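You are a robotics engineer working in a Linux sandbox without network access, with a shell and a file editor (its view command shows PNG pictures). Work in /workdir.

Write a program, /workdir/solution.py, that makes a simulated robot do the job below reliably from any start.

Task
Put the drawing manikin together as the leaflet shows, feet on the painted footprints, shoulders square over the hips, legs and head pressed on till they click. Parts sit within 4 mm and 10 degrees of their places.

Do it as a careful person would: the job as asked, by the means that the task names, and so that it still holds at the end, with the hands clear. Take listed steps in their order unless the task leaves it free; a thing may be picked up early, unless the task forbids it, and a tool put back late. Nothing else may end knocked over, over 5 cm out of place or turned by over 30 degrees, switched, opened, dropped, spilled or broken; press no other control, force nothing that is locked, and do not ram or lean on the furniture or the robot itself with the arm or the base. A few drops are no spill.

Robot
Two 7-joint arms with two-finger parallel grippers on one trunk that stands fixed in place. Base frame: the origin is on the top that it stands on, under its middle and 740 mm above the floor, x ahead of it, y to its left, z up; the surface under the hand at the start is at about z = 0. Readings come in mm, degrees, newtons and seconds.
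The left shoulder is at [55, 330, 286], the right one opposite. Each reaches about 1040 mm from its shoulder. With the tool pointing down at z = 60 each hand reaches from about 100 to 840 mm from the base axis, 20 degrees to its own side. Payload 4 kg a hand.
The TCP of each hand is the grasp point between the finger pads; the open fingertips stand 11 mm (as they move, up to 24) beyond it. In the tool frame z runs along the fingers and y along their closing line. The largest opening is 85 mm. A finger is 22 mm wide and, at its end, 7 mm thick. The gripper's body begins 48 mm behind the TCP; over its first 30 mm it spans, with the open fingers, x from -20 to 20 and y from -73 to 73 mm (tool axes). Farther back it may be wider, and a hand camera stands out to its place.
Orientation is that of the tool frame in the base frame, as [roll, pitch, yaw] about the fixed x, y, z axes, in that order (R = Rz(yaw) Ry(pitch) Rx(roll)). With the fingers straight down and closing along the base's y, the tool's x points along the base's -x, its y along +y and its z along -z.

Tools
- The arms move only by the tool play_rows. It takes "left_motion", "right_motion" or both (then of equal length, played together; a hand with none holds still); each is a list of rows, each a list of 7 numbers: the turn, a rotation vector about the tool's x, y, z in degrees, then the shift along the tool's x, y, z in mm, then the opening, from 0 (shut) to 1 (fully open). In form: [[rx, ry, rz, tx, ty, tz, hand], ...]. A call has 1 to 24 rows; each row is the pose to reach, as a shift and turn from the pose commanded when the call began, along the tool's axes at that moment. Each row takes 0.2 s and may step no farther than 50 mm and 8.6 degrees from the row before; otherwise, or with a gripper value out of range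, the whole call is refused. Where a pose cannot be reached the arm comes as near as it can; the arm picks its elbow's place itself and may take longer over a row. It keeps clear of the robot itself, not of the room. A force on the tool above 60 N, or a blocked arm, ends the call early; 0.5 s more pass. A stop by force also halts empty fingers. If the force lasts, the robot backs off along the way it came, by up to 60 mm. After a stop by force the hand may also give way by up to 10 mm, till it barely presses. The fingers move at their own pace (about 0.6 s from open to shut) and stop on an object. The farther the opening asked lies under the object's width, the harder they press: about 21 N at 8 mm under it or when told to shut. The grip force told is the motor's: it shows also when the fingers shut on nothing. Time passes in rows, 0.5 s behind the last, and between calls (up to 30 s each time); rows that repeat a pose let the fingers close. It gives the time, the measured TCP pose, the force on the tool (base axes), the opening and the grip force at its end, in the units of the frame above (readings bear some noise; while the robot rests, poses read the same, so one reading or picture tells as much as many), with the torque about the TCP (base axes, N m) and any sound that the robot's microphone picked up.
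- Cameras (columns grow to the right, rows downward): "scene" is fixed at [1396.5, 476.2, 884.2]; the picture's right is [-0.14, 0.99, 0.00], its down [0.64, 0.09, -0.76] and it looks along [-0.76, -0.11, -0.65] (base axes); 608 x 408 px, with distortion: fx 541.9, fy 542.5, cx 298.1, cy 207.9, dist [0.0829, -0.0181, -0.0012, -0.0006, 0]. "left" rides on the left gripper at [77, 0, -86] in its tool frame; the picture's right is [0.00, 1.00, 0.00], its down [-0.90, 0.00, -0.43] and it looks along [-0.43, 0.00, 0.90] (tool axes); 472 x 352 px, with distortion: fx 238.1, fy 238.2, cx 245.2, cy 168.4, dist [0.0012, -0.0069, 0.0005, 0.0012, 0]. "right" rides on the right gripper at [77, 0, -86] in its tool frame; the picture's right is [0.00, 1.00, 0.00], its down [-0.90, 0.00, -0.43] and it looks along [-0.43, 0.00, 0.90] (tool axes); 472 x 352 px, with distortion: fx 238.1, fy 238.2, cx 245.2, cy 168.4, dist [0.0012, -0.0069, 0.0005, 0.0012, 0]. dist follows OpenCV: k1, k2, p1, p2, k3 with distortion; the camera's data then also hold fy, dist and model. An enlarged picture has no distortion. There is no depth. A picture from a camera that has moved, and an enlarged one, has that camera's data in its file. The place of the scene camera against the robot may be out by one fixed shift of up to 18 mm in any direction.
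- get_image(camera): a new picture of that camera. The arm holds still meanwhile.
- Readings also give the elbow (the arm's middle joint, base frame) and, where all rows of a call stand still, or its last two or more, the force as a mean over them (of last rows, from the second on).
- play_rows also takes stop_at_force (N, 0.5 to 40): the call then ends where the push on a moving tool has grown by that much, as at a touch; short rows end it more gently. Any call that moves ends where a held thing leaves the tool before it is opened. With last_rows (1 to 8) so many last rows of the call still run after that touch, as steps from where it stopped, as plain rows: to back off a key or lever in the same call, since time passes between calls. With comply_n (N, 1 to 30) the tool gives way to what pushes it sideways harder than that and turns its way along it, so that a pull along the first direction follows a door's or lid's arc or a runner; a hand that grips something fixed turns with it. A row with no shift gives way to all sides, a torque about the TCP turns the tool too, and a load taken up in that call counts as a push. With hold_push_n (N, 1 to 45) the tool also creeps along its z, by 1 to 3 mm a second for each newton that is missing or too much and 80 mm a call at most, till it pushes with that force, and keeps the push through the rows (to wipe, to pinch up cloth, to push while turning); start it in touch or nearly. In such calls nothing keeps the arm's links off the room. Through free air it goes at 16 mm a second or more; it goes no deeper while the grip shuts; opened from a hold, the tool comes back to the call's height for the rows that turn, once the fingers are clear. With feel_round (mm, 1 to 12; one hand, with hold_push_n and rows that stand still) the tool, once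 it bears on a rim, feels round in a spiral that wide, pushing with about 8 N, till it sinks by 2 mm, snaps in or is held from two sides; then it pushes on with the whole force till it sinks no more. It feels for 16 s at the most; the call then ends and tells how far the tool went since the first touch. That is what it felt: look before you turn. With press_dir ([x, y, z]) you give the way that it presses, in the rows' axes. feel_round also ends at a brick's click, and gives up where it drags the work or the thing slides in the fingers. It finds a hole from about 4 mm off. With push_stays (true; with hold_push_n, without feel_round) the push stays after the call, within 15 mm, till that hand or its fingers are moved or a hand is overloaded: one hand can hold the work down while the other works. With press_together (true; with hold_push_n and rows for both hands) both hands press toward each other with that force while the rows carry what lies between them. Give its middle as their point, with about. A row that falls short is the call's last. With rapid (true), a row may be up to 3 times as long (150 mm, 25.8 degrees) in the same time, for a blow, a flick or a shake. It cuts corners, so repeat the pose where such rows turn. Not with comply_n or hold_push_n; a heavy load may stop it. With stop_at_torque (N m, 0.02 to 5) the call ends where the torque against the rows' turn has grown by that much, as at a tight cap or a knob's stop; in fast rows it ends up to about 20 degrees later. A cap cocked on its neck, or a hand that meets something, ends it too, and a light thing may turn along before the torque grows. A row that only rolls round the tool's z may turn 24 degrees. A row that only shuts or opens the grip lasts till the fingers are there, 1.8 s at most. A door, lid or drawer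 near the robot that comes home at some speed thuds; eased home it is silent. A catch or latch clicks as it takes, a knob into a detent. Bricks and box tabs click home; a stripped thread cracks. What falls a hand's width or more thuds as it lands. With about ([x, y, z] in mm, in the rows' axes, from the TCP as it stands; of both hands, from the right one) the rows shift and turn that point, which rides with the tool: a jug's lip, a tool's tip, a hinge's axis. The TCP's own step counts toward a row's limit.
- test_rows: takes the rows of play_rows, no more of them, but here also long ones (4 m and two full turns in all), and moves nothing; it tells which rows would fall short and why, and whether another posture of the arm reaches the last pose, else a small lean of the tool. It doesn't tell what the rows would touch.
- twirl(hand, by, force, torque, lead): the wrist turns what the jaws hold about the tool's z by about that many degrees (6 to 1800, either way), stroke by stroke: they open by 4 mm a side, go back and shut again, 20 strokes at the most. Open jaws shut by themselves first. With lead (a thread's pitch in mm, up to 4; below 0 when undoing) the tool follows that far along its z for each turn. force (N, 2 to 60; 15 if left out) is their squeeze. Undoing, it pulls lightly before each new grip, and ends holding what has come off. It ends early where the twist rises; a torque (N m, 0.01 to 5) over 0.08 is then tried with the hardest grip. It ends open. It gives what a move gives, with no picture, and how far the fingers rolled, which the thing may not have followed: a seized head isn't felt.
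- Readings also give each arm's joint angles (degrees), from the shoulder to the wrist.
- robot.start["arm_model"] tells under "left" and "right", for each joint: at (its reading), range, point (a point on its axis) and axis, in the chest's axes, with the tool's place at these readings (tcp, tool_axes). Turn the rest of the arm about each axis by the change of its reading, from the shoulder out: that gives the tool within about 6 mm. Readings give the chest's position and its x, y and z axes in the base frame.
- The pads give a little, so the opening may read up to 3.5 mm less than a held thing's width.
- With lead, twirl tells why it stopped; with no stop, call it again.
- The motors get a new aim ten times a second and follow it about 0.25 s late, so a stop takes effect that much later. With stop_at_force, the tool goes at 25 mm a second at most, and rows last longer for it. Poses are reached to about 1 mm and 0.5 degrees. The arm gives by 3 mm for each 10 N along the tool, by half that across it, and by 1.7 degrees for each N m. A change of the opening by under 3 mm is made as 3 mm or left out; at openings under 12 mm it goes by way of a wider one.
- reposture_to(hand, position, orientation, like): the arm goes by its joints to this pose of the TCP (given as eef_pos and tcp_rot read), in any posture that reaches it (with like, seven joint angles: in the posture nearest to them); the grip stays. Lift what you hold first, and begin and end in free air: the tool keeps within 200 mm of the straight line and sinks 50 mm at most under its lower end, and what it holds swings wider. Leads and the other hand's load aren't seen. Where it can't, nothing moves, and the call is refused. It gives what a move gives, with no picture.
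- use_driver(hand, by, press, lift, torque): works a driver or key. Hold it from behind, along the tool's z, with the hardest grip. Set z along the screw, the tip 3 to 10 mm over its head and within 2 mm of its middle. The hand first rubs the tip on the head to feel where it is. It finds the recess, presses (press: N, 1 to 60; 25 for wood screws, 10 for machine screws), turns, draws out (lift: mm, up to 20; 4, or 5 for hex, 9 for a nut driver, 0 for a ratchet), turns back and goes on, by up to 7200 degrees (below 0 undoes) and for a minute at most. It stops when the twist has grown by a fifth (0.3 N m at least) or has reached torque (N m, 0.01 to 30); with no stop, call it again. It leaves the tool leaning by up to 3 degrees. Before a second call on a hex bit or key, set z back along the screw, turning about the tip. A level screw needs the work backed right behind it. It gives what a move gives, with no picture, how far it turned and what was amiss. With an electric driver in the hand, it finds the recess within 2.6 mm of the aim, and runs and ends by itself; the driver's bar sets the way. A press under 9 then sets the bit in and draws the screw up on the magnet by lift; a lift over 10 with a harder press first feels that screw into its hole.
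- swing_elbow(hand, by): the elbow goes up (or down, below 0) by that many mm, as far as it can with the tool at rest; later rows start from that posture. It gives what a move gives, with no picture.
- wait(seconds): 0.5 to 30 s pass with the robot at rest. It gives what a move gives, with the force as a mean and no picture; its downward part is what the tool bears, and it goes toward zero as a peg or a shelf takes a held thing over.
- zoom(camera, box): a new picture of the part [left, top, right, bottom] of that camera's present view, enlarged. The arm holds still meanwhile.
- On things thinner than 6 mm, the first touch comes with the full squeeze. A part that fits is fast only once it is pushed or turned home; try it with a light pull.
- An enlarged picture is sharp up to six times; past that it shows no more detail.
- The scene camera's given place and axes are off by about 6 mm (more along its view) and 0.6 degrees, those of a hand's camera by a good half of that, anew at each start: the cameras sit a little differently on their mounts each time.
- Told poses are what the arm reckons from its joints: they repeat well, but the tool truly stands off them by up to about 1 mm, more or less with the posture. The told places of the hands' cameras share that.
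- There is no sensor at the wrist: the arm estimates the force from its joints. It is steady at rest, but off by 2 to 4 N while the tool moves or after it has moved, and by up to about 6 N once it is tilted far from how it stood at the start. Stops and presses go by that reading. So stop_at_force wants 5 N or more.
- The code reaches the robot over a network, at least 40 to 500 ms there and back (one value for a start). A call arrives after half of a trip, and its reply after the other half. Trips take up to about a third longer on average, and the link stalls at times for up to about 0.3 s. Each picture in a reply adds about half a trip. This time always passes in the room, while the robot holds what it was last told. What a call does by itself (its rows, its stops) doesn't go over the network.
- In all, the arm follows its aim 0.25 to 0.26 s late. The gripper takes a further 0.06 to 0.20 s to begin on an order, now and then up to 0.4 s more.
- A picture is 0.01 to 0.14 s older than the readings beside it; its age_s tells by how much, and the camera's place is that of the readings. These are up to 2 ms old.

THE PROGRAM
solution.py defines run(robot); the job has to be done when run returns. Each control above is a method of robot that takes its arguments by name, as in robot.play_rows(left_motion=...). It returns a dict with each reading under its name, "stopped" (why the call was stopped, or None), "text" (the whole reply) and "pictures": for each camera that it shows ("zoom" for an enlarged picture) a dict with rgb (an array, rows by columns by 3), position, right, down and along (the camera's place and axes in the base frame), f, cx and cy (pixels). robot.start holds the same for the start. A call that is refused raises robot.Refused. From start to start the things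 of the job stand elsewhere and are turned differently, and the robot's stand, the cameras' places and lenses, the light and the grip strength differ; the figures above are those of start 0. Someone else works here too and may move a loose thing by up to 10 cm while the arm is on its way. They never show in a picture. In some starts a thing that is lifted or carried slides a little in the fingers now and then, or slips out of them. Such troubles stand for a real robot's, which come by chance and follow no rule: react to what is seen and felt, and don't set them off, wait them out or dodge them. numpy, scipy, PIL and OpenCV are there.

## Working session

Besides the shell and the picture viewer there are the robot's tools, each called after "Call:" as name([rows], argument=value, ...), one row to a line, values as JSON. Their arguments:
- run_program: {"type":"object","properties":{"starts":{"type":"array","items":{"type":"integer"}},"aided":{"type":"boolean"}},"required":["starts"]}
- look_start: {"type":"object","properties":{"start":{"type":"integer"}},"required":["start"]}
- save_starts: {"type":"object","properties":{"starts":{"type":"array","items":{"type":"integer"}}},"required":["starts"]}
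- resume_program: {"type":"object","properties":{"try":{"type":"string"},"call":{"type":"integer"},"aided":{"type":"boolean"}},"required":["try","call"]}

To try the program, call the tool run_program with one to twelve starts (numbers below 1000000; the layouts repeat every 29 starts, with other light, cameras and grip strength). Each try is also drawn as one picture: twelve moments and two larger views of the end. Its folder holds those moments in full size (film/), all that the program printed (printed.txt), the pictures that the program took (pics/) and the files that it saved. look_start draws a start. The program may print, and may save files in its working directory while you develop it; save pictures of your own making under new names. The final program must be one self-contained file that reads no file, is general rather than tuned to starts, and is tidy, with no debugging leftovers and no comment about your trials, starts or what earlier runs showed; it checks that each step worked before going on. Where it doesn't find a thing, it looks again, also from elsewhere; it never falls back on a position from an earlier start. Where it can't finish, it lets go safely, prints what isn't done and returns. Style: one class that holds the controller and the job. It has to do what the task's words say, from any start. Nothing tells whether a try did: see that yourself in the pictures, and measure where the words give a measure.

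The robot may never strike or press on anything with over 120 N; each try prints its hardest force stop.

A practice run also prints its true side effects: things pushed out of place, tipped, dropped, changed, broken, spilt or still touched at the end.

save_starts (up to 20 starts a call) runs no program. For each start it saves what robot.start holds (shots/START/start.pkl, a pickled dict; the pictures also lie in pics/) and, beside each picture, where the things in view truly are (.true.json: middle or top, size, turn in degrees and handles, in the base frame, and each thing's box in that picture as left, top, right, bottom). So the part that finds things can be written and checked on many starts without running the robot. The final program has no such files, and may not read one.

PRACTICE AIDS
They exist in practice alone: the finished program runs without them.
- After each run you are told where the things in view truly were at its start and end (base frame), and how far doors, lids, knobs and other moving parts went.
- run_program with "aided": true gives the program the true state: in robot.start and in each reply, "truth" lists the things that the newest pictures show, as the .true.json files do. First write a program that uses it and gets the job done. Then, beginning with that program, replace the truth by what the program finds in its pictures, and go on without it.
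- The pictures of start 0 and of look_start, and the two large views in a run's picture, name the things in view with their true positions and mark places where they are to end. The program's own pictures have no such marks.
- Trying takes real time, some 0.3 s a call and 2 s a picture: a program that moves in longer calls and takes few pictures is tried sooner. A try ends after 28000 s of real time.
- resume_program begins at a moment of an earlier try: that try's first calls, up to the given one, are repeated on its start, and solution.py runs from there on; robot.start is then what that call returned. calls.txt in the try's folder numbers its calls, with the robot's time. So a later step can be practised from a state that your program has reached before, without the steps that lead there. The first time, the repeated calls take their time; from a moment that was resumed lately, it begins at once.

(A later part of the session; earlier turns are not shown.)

View /workdir/runs/025_start184/film.png

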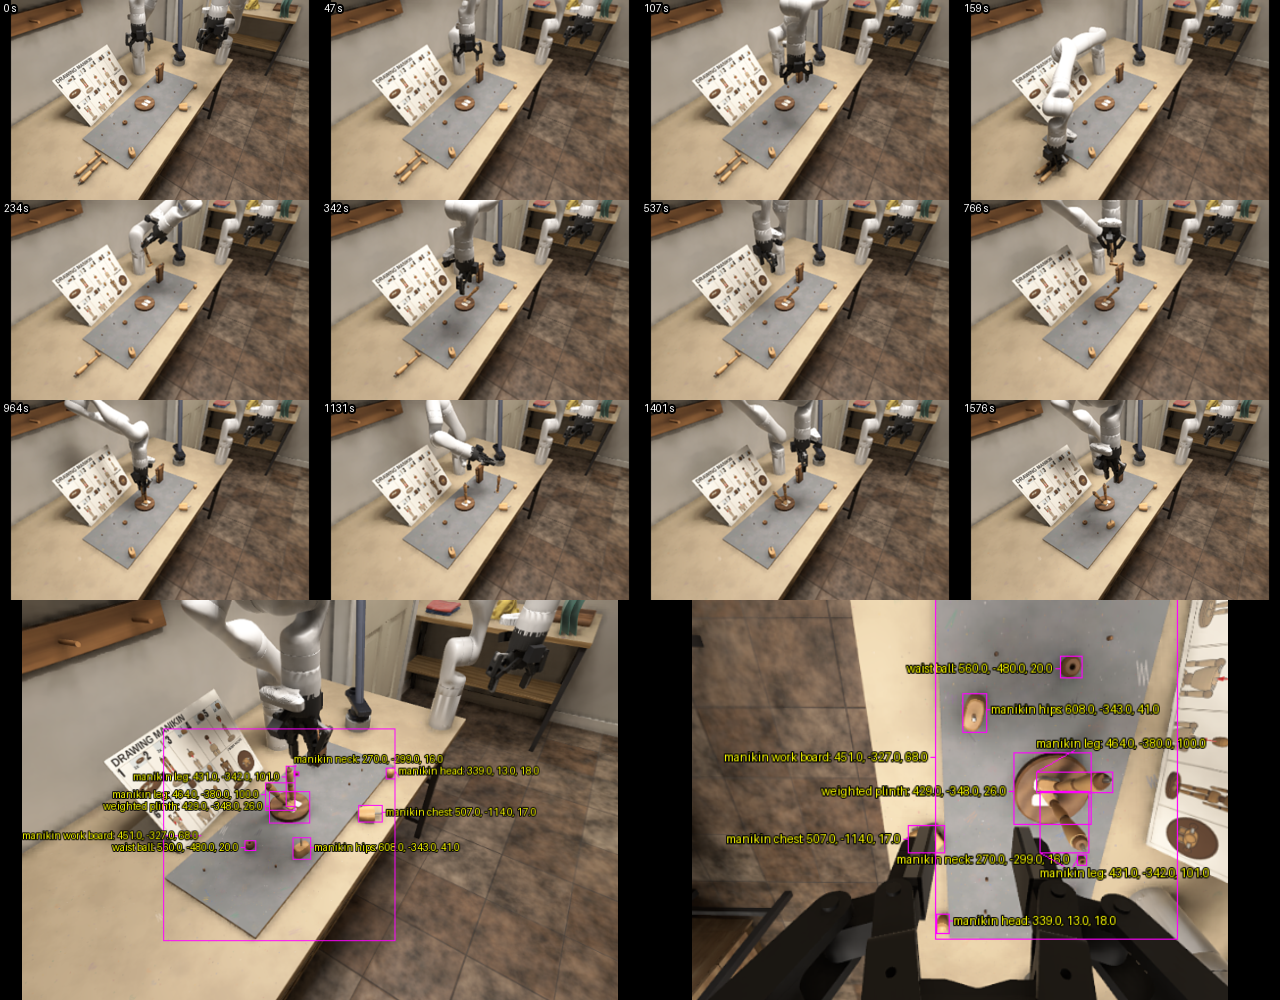

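```bash
cd /workdir; ls; wc -l src/*.py; cat src/50_job.py
```

```text
dev
pics
runs
shots
solution.py
src
src_ctx4
src_ctx5
src_ctx6
src_ctx8
start0
   352 src/10_head.py
   168 src/15_shapes.py
    78 src/17_parts.py
   187 src/20_vision.py
   170 src/25_detect.py
   436 src/30_motion.py
   284 src/40_look.py
   340 src/50_job.py
   213 src/60_main.py
  2228 total

    # ------------------------------------------------------------ where a part may go

    def support(self, kind):
        """The parts of the figure that show where the seats of a kind are."""
        return [t for t in self.figure if t.kind in PARTS[kind].rests_on]

    def seat_pose(self, kind, seat):
        carrier = self.support(kind)[0]
        return carrier.place @ inverse(carrier.seat) @ seat

    def free_seats(self, kind):
        return [seat for seat in PARTS[kind].seats if not any(t.seat is seat for t in self.figure)]

    def seat_goals(self, kind):
        """The poses in which the next part of a kind may be left on the figure."""
        goals = []
        for seat in self.free_seats(kind):
            place = self.seat_pose(kind, seat)
            aside = 12 * unit((place @ inverse(seat))[:2, :2] @ seat[:2, 3])
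            goals += [SimpleNamespace(place=place @ shift(z=drop) @ same, seat=seat, entry=PARTS[kind].entry - drop,
                                      aside=aside, drawback=8 * drop)
                      for drop in PARTS[kind].drops for same in symmetries(kind)]
        return goals

    def resting_goals(self, thing):
        """Poses in which a part may be set down on the board, upright if it can stand, to be taken anew."""
        body, shoulder = SHAPES[thing.kind], self.arms[self.near].shoulder
        grid = apply(self.board, [(x, y, 10) for x in range(-300, 301, 20) for y in range(-100, 101, 20)])
        blocks = [b for t in self.loose + self.figure if t is not thing for b in body_blocks(SHAPES[t.kind], t.place)]
        room = gaps(grid[:, None] + 10 * UP, np.zeros(1), blocks + self.robot_blocks(self.hand), 110).min(1)
        merit = room - 0.15 * np.abs(np.linalg.norm((grid - shoulder)[:, :2], axis=1) - 460)
        axes = pose(axes=thing.rest[:3, :3])
        rests = [(axes, 150)] + [(np.eye(4), 0)] * (thing.kind != "arm")
        goals = []
        for _ in range(4):
            i = merit.argmax()
            for rest, drawback in rests:
                points, centre = apply(rest, body.points), apply(rest, body.centre)
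                if np.linalg.norm((points - centre)[:, :2], axis=1).max() + 8 < room[i]:
                    goals += [SimpleNamespace(
                        place=pose(grid[i]) @ turn("z", yaw) @ shift(*-centre[:2], -points[:, 2].min()) @ rest, seat=None,
                        entry=2, aside=(0, 0), drawback=drawback + (110 - merit[i]) / 2) for yaw in range(0, 360, 30)]
            merit[np.linalg.norm(grid - grid[i], axis=1) < 110] = -1e3
        return goals

    # ------------------------------------------------------------ choosing a grip

    @staticmethod
    def pick_stops(grip):
        """The tool's poses before, at and after taking a part."""
        return [grip @ shift(z=-70), grip, shift(z=35) @ grip]

    @staticmethod
    def put_stops(goal, hold):
        """The tool's poses before, just above, at and after setting a part down."""
        tool = goal.place @ inverse(hold)
        above = shift(z=goal.entry + 4) @ tool
        return [shift(*goal.aside, 22) @ above, above, tool, tool @ shift(z=-55)]

    def usable_grips(self, thing, blocks):
        """The grips of a part for which the hand has room; where that is scarce, the fingers get less play."""
        grips, own, usable = grips_of(thing), body_blocks(SHAPES[thing.kind], thing.place), []
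        picks = np.array([thing.place @ grip.tool for grip in grips]).reshape(-1, 4, 4)
        left, widths = within_reach(self.arms[self.hand], picks), np.array([grip.width for grip in grips])
        for play, margin, drawback in ((PICK_PLAY, 1.2, 0), (PICK_PLAY / 2, 0.4, 90)):
            for width in set(widths[left]):
                some = np.flatnonzero(left & (widths == width))
                some = some[(hand_gap(picks[some], jaws(width, play), blocks) > margin)
                            & (hand_gap(picks[some], hand_spheres(width + play), own) > 1)]
                usable += [changed(grips[i], play=play, drawback=grips[i].drawback + drawback) for i in some]
                left[some] = False
        return usable

    def misgivings(self, tools):
        """A cost for tool poses that are like those of failed attempts."""
        return sum(60 * ((np.linalg.norm(tools[..., :3, 3] - aim[:3, 3], axis=-1) < 25) & (turning(tools, aim) < 25))
                   for aim in self.failed_aims)

    def pairings(self, thing, goals, blocks):
        """Grips and goals at which the hand has room, with their costs, cheapest first."""
        grips = self.usable_grips(thing, blocks)
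        if not grips or not goals:
            return
        tools, widths = np.array([grip.tool for grip in grips]), np.array([grip.width for grip in grips])
        picks, puts = thing.place @ tools, np.array([goal.place for goal in goals])[None] @ tools[:, None]
        costs = np.array([grip.drawback for grip in grips]) + tilt(picks) + turning(self.tool(self.hand), picks) / 10
        costs = costs[:, None] + 1.3 * tilt(puts) + turning(picks[:, None], puts) / 10 + [goal.drawback for goal in goals]
        costs += self.misgivings(picks[:, None]) + self.misgivings(puts)
        order = np.argsort(costs, None)
        order = order[((tilt(puts) < 93) & within_reach(self.arms[self.hand], puts)).ravel()[order]]
        for first in range(0, min(len(order), 60000), 1500):
            i, j = np.unravel_index(order[first:first + 1500], costs.shape)
            free = np.zeros(len(i), bool)
            for width in set(widths[i]):
                some = widths[i] == width
                free[some] = hand_gap(puts[i[some], j[some]], jaws(width, PUT_PLAY), blocks) > 0.8
            yield from ((costs[a, b], grips[a], goals[b]) for a, b in zip(i[free], j[free]))

    def entries(self, stops, blocks, spheres):
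        """The postures at the first of some poses from which rows lead through the rest.

        Those are left out whose upper arm stands as in a posture to which no way was found."""
        hand = self.hand
        joints = postures(self.arms[hand], stops[0]) if hand_gap(np.array(stops), spheres, blocks).min() > 0.3 else []
        if len(joints) and self.cut_off:
            joints = joints[cdist(joints[:, :3:2], self.cut_off, "chebyshev").min(1) > 20]
        return joints[self.path_test(hand, stops, blocks, spheres)(joints)] if len(joints) else []

    def choose_grip(self, thing, goals):
        """The grip that serves best to take a part to one of some goals, or None."""
        blocks, now, known = self.obstacles(self.hand, but=thing), self.joints(self.hand)[None] * JOINT_COSTS, {}

        def weighted_entries(stops, spheres):
            key = np.round(stops[1], 1).tobytes()
            if key not in known:
                known[key] = np.reshape(self.entries(stops, blocks, spheres), (-1, 7)) * JOINT_COSTS
            return known[key]

        best, tried = None, 0
        for cost, grip, goal in self.pairings(thing, goals, blocks):
            if len(known) > 900 or (best is not None and (cost >= best.cost or tried > 60)):
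                break
            first = weighted_entries(self.pick_stops(thing.place @ grip.tool), jaws(grip.width, grip.play))
            then = len(first) and weighted_entries(self.put_stops(goal, inverse(grip.tool)), jaws(grip.width, PUT_PLAY))
            if len(first) and len(then):
                cost += (cdist(first, now, "chebyshev") + cdist(first, then, "chebyshev")).min()
                cost += 40 / min(len(first), len(then))
                tried += 1
                if best is None or cost < best.cost:
                    best = changed(grip, cost=cost)
        return best

    def choose_goal(self, goals):
        """The goal to which the held part can best be taken, or None."""
        hand, best, least = self.hand, None, np.inf
        blocks, spheres = self.obstacles(hand), jaws(self.width(hand), PUT_PLAY)
        for goal in goals:
            stops = self.put_stops(goal, self.held.hold)
            cost = 1.3 * tilt(stops[0]) + goal.drawback + self.misgivings(stops[2])
            joints = self.entries(stops, blocks, spheres) if cost < least and tilt(stops[0]) < 105 else []
            if len(joints):
                cost += np.abs((joints - self.joints(hand)) * JOINT_COSTS).max(1).min() + 40 / len(joints)
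                if cost < least:
                    best, least = goal, cost
        if best is None:
            self.cut_off = []
        return best

    def choose_part(self, things):
        """One of some like parts with a grip for it: for its seat if there is one, else for setting it down anew.

        A part that lies goes first, while the figure leaves more room for a slanted hand. The far hand seats none."""
        for thing in things:
            thing.rest = thing.place
        things = sorted(things, key=lambda thing: is_upright(thing.kind, thing.place))
        for to_seat in (True, False)[self.hand == self.far:]:
            for thing in things:
                grip = self.choose_grip(thing, self.seat_goals(thing.kind) if to_seat else self.resting_goals(thing))
                if grip is not None:
                    return thing, grip
        self.cut_off = []
        raise RuntimeError(f"the hand has no room to take the {things[0].kind}")

    # ------------------------------------------------------------ taking a part

    def confirm(self, views, thing):
        """Sets a resting thing's place right from views of it."""
        pivot = pose(apply(thing.place, SHAPES[thing.kind].centre))
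        upright = abs(thing.place[2, 2]) > 0.99 and thing.kind != "arm"
        doubt = (2.3, 2.3, 0.8, 0.2, 0.2, 5) if upright else (2.3, 2.3, 1.2, 3, 3, 4)
        moved, share = self.measure(views, [thing], pivot, doubt, 5)
        if share < (0.3 if is_hanging(thing) else 0.42):
            self.forget(thing)
            self.last_seen = [thing.place[:3, 3]]
            raise RuntimeError(f"the {thing.kind} is not where it was")
        thing.place = moved @ thing.place

    def way_in(self, thing, grip):
        """The stops for taking a part, and the test that a posture at the first one has to pass."""
        stops = self.pick_stops(thing.place @ grip.tool)
        self.aim = stops[1]
        return stops, self.path_test(self.hand, stops, self.obstacles(self.hand, but=thing), jaws(grip.width, grip.play))

    def close_on(self, thing, grip, views):
        """Brings the fingers round a part, after one more look at it, and shuts them."""
        hand, opening = self.hand, grip.width + grip.play
        stops, passable = self.way_in(thing, grip)
        if not self.visit(hand, stops[:1], lambda _: passable, opening):
            raise RuntimeError(f"the hand can't get at the {thing.kind}")
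        self.confirm(views + [self.look_at(hand, [thing], 10)], thing)
        stops = self.pick_stops(thing.place @ grip.tool)
        path = between(self.tool(hand), stops[1] @ shift(z=-55), step=5)
        self.play(hand, path + between(path[-1], stops[1], step=5), stop_at_force=9)
        if apart(self.tool(hand), stops[1])[0] > 3:
            self.line(hand, stops[0], step=20)
            raise RuntimeError(f"the hand met something on its way to the {thing.kind}")
        self.set_grip(hand, 0)
        if not -5 < self.width(hand) - grip.width < 2.5:
            self.set_grip(hand, opening)
            self.line(hand, stops[0], step=20)
            raise RuntimeError(f"the fingers missed the {thing.kind}")

    def take(self, things):
        """Takes one of some like parts and lifts it."""
        hand = self.hand
        thing, grip = self.choose_part(things)
        stops, passable = self.way_in(thing, grip)
        self.stand_off(hand, stops[0], joined([thing]).points, passable, grip.width + grip.play)
        self.scan(hand, thing)
        if not any(t is thing for t in self.loose):
            self.last_seen = [thing.place[:3, 3]]
            raise RuntimeError(f"the {thing.kind} is not where it was")
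        view = self.look_at(hand, [thing], 10)
        self.confirm([view], thing)
        thing, grip = self.choose_part([thing])
        self.close_on(thing, grip, [view])
        hold = inverse(self.tool(hand)) @ thing.place
        thing.hand, thing.site, thing.hold = hand, grip.site, shift(y=-(hold @ grip.site)[1, 3]) @ hold
        self.forget(thing)
        self.held = thing
        self.line(hand, shift(z=35) @ self.tool(hand), step=8)

    def measure_hold(self, view):
        """Sets right how the held part sits in the fingers. Round parts may slide there, but hardly swing."""
        thing, tool = self.held, self.tool(self.hand)
        pivot, swing = pose((thing.place @ thing.site)[:3, 3], tool[:3, :3]), 4 if PARTS[thing.kind].spins <= 2 else 0.7
        little, much = (3, 0.4, 1, 1, swing, 3), (5, 0.4, 4, 2, 3 * swing, 8)
        best, most = None, 0.36
        for doubt, reach in ((little, 1.5), (little, 3), (much, 3)):
            moved, share = self.measure([view], [thing], pivot, doubt, reach) if most < 0.72 else (None, 0)
            if share > most + 0.08:
                best, most = moved, share
        if best is None:
            raise RuntimeError(f"can't tell how the {thing.kind} sits in the fingers")
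        thing.place = best @ thing.place
        thing.hold = inverse(tool) @ thing.place

    # ------------------------------------------------------------ putting a part down

    def seat_points(self, kind, seat):
        """The points of the figure that show best where a seat is."""
        points = joined(self.support(kind)).points
        return points[points[:, 2] > self.seat_pose(kind, seat)[2, 3] - 40]

    def move_figure(self, first, moved):
        """Notes a motion of a part of the figure, and of all that has been put on since."""
        for thing in self.figure[[t is first for t in self.figure].index(True):]:
            thing.place = moved @ thing.place

    def measure_seat(self, views, kind, seat):
        """Sets the figure's place right from views of the parts that carry a seat. Tells by what motion.

        All views together give the height; the last one, from where the hand is now, has the last word."""
        support, before, seen = self.support(kind), self.seat_pose(kind, seat), False
        for some, doubt in [(views, (3, 3, 0.7, 0.3, 0.3, 3)), (views[-1:], (0.7, 0.7, 0.2, 0.1, 0.1, 1))][:len(views)]:
            moved, share = self.measure(some, support, self.seat_pose(kind, seat), doubt)
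            if share > 0.45:
                self.move_figure(support[0], moved)
                seen = True
        if not seen:
            raise RuntimeError(f"the seat of the {kind} is not where it was")
        return self.seat_pose(kind, seat) @ inverse(before)

    def way_down(self, goal):
        """The stops for setting the held part down, and the test that a posture at the first one has to pass."""
        hand, stops = self.hand, self.put_stops(goal, self.held.hold)
        self.aim = stops[2]
        return stops, self.path_test(hand, stops, self.obstacles(hand), jaws(self.width(hand), PUT_PLAY))

    def bring_over(self, goal):
        """Carries the held part to just over its seat, measuring both from two sides."""
        hand, thing, views = self.hand, self.held, []
        stops, passable = self.way_down(goal)
        self.stand_off(hand, stops[0], self.seat_points(thing.kind, goal.seat), passable)
        for there in (False, True):
            stops, passable = self.way_down(goal)
            if there and not self.visit(hand, stops[:1], lambda _: passable):
                raise RuntimeError(f"the {thing.kind} can't be brought to its place")
            self.measure_hold(self.look_at(hand, [thing], 10))
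            views.append(self.look(hand, self.seat_points(thing.kind, goal.seat), 10))
            goal.place = self.measure_seat(views, thing.kind, goal.seat) @ goal.place

    def press(self, force, path, **options):
        """Presses straight down while the tool follows a path."""
        self.play(self.hand, path, hold_push_n=force, press_dir=(-self.tool(self.hand)[2, :3]).tolist(), **options)

    def work_down(self, base, height):
        """Feels round with a gripped part that has stuck, and rocks it about its base, till the tool is at a height."""
        hand, base = self.hand, apply(inverse(self.tool(self.hand)), base)
        if self.tool(hand)[2, 3] > height:
            self.press(11, [self.tool(hand)] * 2, feel_round=4)
        if self.tool(hand)[2, 3] > height:
            self.press(11, [self.tool(hand) @ pose(base) @ turn("y", angle) @ pose(-base)
                            for angle in 6 * np.sin(np.radians(np.arange(0, 361, 20)))])

    def insert(self, goal):
        """Lowers the held part onto its seat, feeling for the way in if it has to, and presses it on if it clicks."""
        hand, thing, clicks = self.hand, self.held, self.clicks
        stops, snug = self.put_stops(goal, thing.hold), PARTS[thing.kind].clicks
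        self.play(hand, between(self.tool(hand), stops[1], step=5) + [stops[1]], stop_at_force=8)
        self.line(hand, shift(z=-1) @ stops[2], step=2, stop_at_force=7)
        self.work_down(thing.place[:3, 3], stops[2][2, 3] + (goal.entry - 2.5 if snug else 3))
        if self.tool(hand)[2, 3] > stops[2][2, 3] + goal.entry - (2.5 if snug else 4.5):
            self.line(hand, stops[0], step=10)
            raise RuntimeError(f"the {thing.kind} doesn't go onto its seat")
        for force in (22, 26, 32):
            if snug and self.clicks == clicks and self.tool(hand)[2, 3] > stops[2][2, 3] - 4:
                self.press(force, [self.tool(hand)] * 5)
        thing.clicked, thing.pressed = self.clicks > clicks, False

    def let_go(self):
        """Opens the fingers a little and draws them back."""
        hand, self.held = self.hand, None
        self.set_grip(hand, self.width(hand) + PUT_PLAY + 1)
        self.line(hand, self.tool(hand) @ shift(z=-55), step=15)

    def seat(self, goal):
        """Puts the held part on the figure."""
        thing = self.held
        self.bring_over(goal)
        self.insert(goal)
        thing.seat, thing.place = goal.seat, self.seat_pose(thing.kind, goal.seat)
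        self.figure.append(thing)
        self.unchecked = thing
        self.let_go()

    def set_down(self):
        """Sets the held part down on a free spot of the board."""
        hand, thing = self.hand, self.held
        goal = self.choose_goal(self.resting_goals(thing))
        if goal is not None:
            stops, passable = self.way_down(goal)
            if self.visit(hand, stops[:1], lambda _: passable):
                self.line(hand, shift(z=-3) @ stops[2], step=3, stop_at_force=6)
                thing.place = goal.place
                self.loose.append(thing)
                self.let_go()
                return
        raise RuntimeError(f"there is no place to set the {thing.kind} down")
```

```bash
cd /workdir; cat src/60_main.py; cat dev/driver.py; cat dev/ed.py
```

```text
    # ------------------------------------------------------------ checking the figure

    def inspect(self, thing):
        """Measures how a part sits on the figure. Tells how far it is above its seat, or None if it isn't seen."""
        points = np.vstack([self.seat_points(thing.kind, thing.seat), joined([thing]).points])
        view = self.look(self.hand, points, 10)
        try:
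            self.measure_seat([view], thing.kind, thing.seat)
        except RuntimeError:
            return None
        seat = self.seat_pose(thing.kind, thing.seat)
        off, most = None, 0.35
        for rise in np.linspace(0, PARTS[thing.kind].entry, 2 + (PARTS[thing.kind].entry > 15)):
            thing.place = seat @ shift(z=rise)
            moved, share = self.measure([view], [thing], thing.place, (0.4, 0.4, 4, 2, 2, 5), grow=0.3)
            if share > most + 0.05:
                off, most = inverse(seat) @ moved @ thing.place, share
            if most > 0.6:
                break
        thing.place = seat
        if off is None:
            return None
        if PARTS[thing.kind].spins <= 2:
            thing.place = seat @ turn("z", heading(off))
        return off[2, 3]

    def inspect_all_round(self, thing):
        """As inspect, but from other sides too if need be."""
        rise, seat = self.inspect(thing), self.seat_pose(thing.kind, thing.seat)
        for x, y in CIRCLE[::11] * 50:
            if rise is None and self.face(self.hand, apply(seat, (x, y, 0)), 240):
                rise = self.inspect(thing)
        return rise

    def twist(self, thing):
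        """By how much a part of the figure is turned against the one that carries it."""
        return wrap(heading(inverse(self.seat_pose(thing.kind, thing.seat)) @ thing.place), 180)

    def press_home(self, thing):
        """Presses on the top of a part with the shut fingers."""
        hand = self.hand
        top = apply(thing.place, (0, 0, SHAPES[thing.kind].points[:, 2].max())) + fingertip(0) * UP
        blocks, spheres = self.obstacles(hand, but=thing), hand_spheres(0)
        goals = [pose(top + 22 * UP) @ turn("z", yaw) @ turn("x", 180) @ shift(y=3) for yaw in range(0, 360, 30)]
        if not self.visit_nearest(hand, goals, lambda goal: self.path_test(hand, [goal, goal @ shift(z=25)], blocks, spheres), 0):
            raise RuntimeError(f"the hand can't get at the top of the {thing.kind}")
        above, clicks = self.tool(hand), self.clicks
        self.line(hand, above @ shift(z=25), step=3, stop_at_force=7)
        self.press(32, [self.tool(hand)] * 8)
        self.line(hand, above @ shift(z=-15), step=15)
        thing.clicked, thing.pressed = self.clicks > clicks, True

    def adjust(self, thing, rise):
        """Grips a part of the figure, and turns and pushes it to where it belongs."""
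        hand, seat = self.hand, self.seat_pose(thing.kind, thing.seat)
        thing.place = shift(z=max(rise, 0)) @ thing.place
        grip = self.choose_grip(thing, [SimpleNamespace(place=seat, entry=rise, aside=(0, 0), drawback=0)])
        if grip is None:
            raise RuntimeError(f"the hand has no room to set the {thing.kind} right")
        self.close_on(thing, grip, [])
        moved = pose(thing.place[:3, 3]) @ turn("z", -self.twist(thing)) @ pose(-thing.place[:3, 3])
        self.play(hand, between(self.tool(hand), moved @ self.tool(hand), step_angle=3))
        self.move_figure(thing, moved)
        self.work_down(thing.place[:3, 3], self.tool(hand)[2, 3] - rise + 2)
        thing.place = seat
        self.let_go()

    def check(self, thing):
        """Makes sure that the part put on last sits right, and the chest with it."""
        for _ in range(4):
            rise = self.inspect_all_round(thing)
            if rise is None:
                self.search([thing.kind])
                if self.has_found([thing.kind]):
                    self.figure, self.unchecked = self.figure[:-1], None
                    raise RuntimeError(f"the {thing.kind} has fallen off")
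                print(f"The {thing.kind} doesn't show clearly on its seat, but it went on and lies nowhere else.")
                rise = 0.0
            askew = [t for t in self.figure[1:] if (t is thing or t.kind == "chest") and abs(self.twist(t)) > 5.5]
            if askew:
                self.adjust(askew[0], 0)
            elif PARTS[thing.kind].clicks and not thing.clicked and (rise > 3 or not thing.pressed):
                self.press_home(thing)
            elif rise > 3 and not thing.clicked:
                self.adjust(thing, rise)
            else:
                self.unchecked = None
                return
        raise RuntimeError(f"the {thing.kind} doesn't sit right")

    def has_dropped_on(self, kind):
        """Whether a part that was lost sits on its seat; if so, it counts as put on."""
        for seat in self.free_seats(kind):
            thing = SimpleNamespace(kind=kind, seat=seat, place=self.seat_pose(kind, seat), clicked=False, pressed=False)
            self.figure.append(thing)
            if self.inspect(thing) is not None:
                self.unchecked = thing
                return True
            self.figure.pop()
        return False

    # ------------------------------------------------------------ the job

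    def loose_parts(self, kind):
        """The loose parts of a kind; doubtful ones only where there are no others."""
        things = [t for t in self.loose if t.kind == kind]
        return [t for t in things if t.merit > SURE] or things

    def has_found(self, kinds):
        """Whether all loose parts of some kinds have been seen beyond doubt."""
        found = [t.kind for t in self.loose if t.kind in kinds and t.merit > SURE]
        return all(found.count(kind) >= self.sought().count(kind) for kind in kinds)

    def search(self, kinds):
        """Looks from one place after another till all parts of some kinds are found."""
        end = np.sign(apply(inverse(self.board), self.arms[self.hand].shoulder)[0])
        spots = [spot * (1, 1, 0) for spot in self.last_seen] + list(apply(self.board, STATIONS * (end, 1, 1)))
        self.last_seen = []
        for spot in spots:
            if not self.has_found(kinds) and self.face(self.hand, spot, 400):
                self.scan(self.hand)

    def survey(self):
        """Finds the board and the parts, and moves the farther arm out of the way."""
        self.find_workplace()
        self.scan(self.far)
        self.work_with(self.near)
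        self.set_grip(self.hand, 20)
        if not any(self.face(self.hand, spot, 400) for spot in apply(self.board, STATIONS)):
            raise RuntimeError("the arm finds no way to the board")
        self.calibrate(self.hand)
        self.locate_board(self.hand)
        self.scan(self.hand)
        self.search(PARTS)

    def fetch(self, kind):
        """Finds and takes the next part of a kind, unless it turns out to be on its seat.

        Where the near hand keeps failing, the far one has a turn if it is near enough."""
        if not self.has_found([kind]):
            self.work_with(self.near)
            seat = self.seat_pose(kind, self.free_seats(kind)[0])
            if self.face(self.hand, seat[:3, 3], 240) and self.has_dropped_on(kind):
                return
            self.search([kind])
        things = self.loose_parts(kind)
        if not things:
            raise RuntimeError(f"no {kind} is to be found")
        self.reaches += 1
        distance = min(np.linalg.norm(thing.place[:3, 3] - self.arms[self.far].shoulder) for thing in things)
        self.work_with(self.far if self.reaches % 6 in (4, 5) and distance < 850 else self.near)
        self.take(things)
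        self.held.attempts = self.reaches = 0

    def step(self):
        """Does what comes next."""
        if self.unchecked is not None:
            self.check(self.unchecked)
        elif self.held is None:
            self.fetch(self.missing()[0])
        else:
            self.held.attempts += 1
            to_seat = self.held.attempts <= 3 and self.hand == self.near
            goal = self.choose_goal(self.seat_goals(self.held.kind)) if to_seat else None
            if goal is None:
                self.set_down()
            else:
                self.seat(goal)

    def assemble(self):
        """Takes step after step, and tries again what fails, for as long as the figure keeps growing."""
        most, idle = 0, 0
        while self.missing() or self.unchecked is not None:
            idle += 1
            if len(self.figure) > most:
                most, idle, self.failed_aims = len(self.figure), 0, []
            if self.wedged:
                raise RuntimeError("the arm is caught on something")
            if idle > 20:
                raise RuntimeError("too many attempts have failed")
            try:
                self.step()
            except RuntimeError as trouble:
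                print(f"Trying again: {trouble}.")
                self.failed_aims.append(self.aim)

    def withdraw(self):
        """Lets go of what is still held and takes the hand away from the figure."""
        hand = self.hand
        if self.held is not None:
            try:
                self.set_down()
            except RuntimeError:
                self.line(hand, shift(z=-self.tool(hand)[2, 3]) @ self.tool(hand), step=5, stop_at_force=6)
                self.let_go()
        self.visit_nearest(hand, [self.figure[0].place @ shift(x, y, 330) @ turn("z", yaw) @ turn("x", 180)
                                  for x, y in CIRCLE[::4] * 170 for yaw in range(0, 360, 45)])

    def build(self):
        try:
            self.survey()
            self.assemble()
            print("The manikin is put together.")
        except RuntimeError as trouble:
            undone = [f"the {t.kind} set right" for t in [self.unchecked] if t] + [f"{kind} put on" for kind in self.missing()]
            print(f"Giving up: {trouble}. Not done: {', '.join(undone)}.")
        if self.overviews and not self.wedged:
            self.withdraw()


def run(robot):
    ManikinBuilder(robot).build()
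import sys; sys.path.insert(0,'/workdir/dev')
import exp
from exp import *
def run(robot):
    out=sys.stdout;f=open('detail.txt','w',buffering=1)
    class Tee:
        def write(s,t):
            f.write(t)
            if t.startswith(('Trying','Giving','The ')): out.write(t[:110]+'\n')
        def flush(s): pass
    sys.stdout=Tee()
    b=Logged(robot)
    try: b.build()
    except Exception: traceback.print_exc(file=f);raise
    finally:
        b.save();sys.stdout=out;print('clock',b.readings['clock'])
def sub(f,a,b,new):
    f='/workdir/src/'+f;s=open(f).read();i=s.index(a);j=s.index(b,i) if b else len(s);open(f,'w').write(s[:i]+new+s[j:])
def rep(f,a,b):
    f='/workdir/src/'+f;s=open(f).read();assert s.count(a)==1,(f,a,s.count(a));open(f,'w').write(s.replace(a,b))
```

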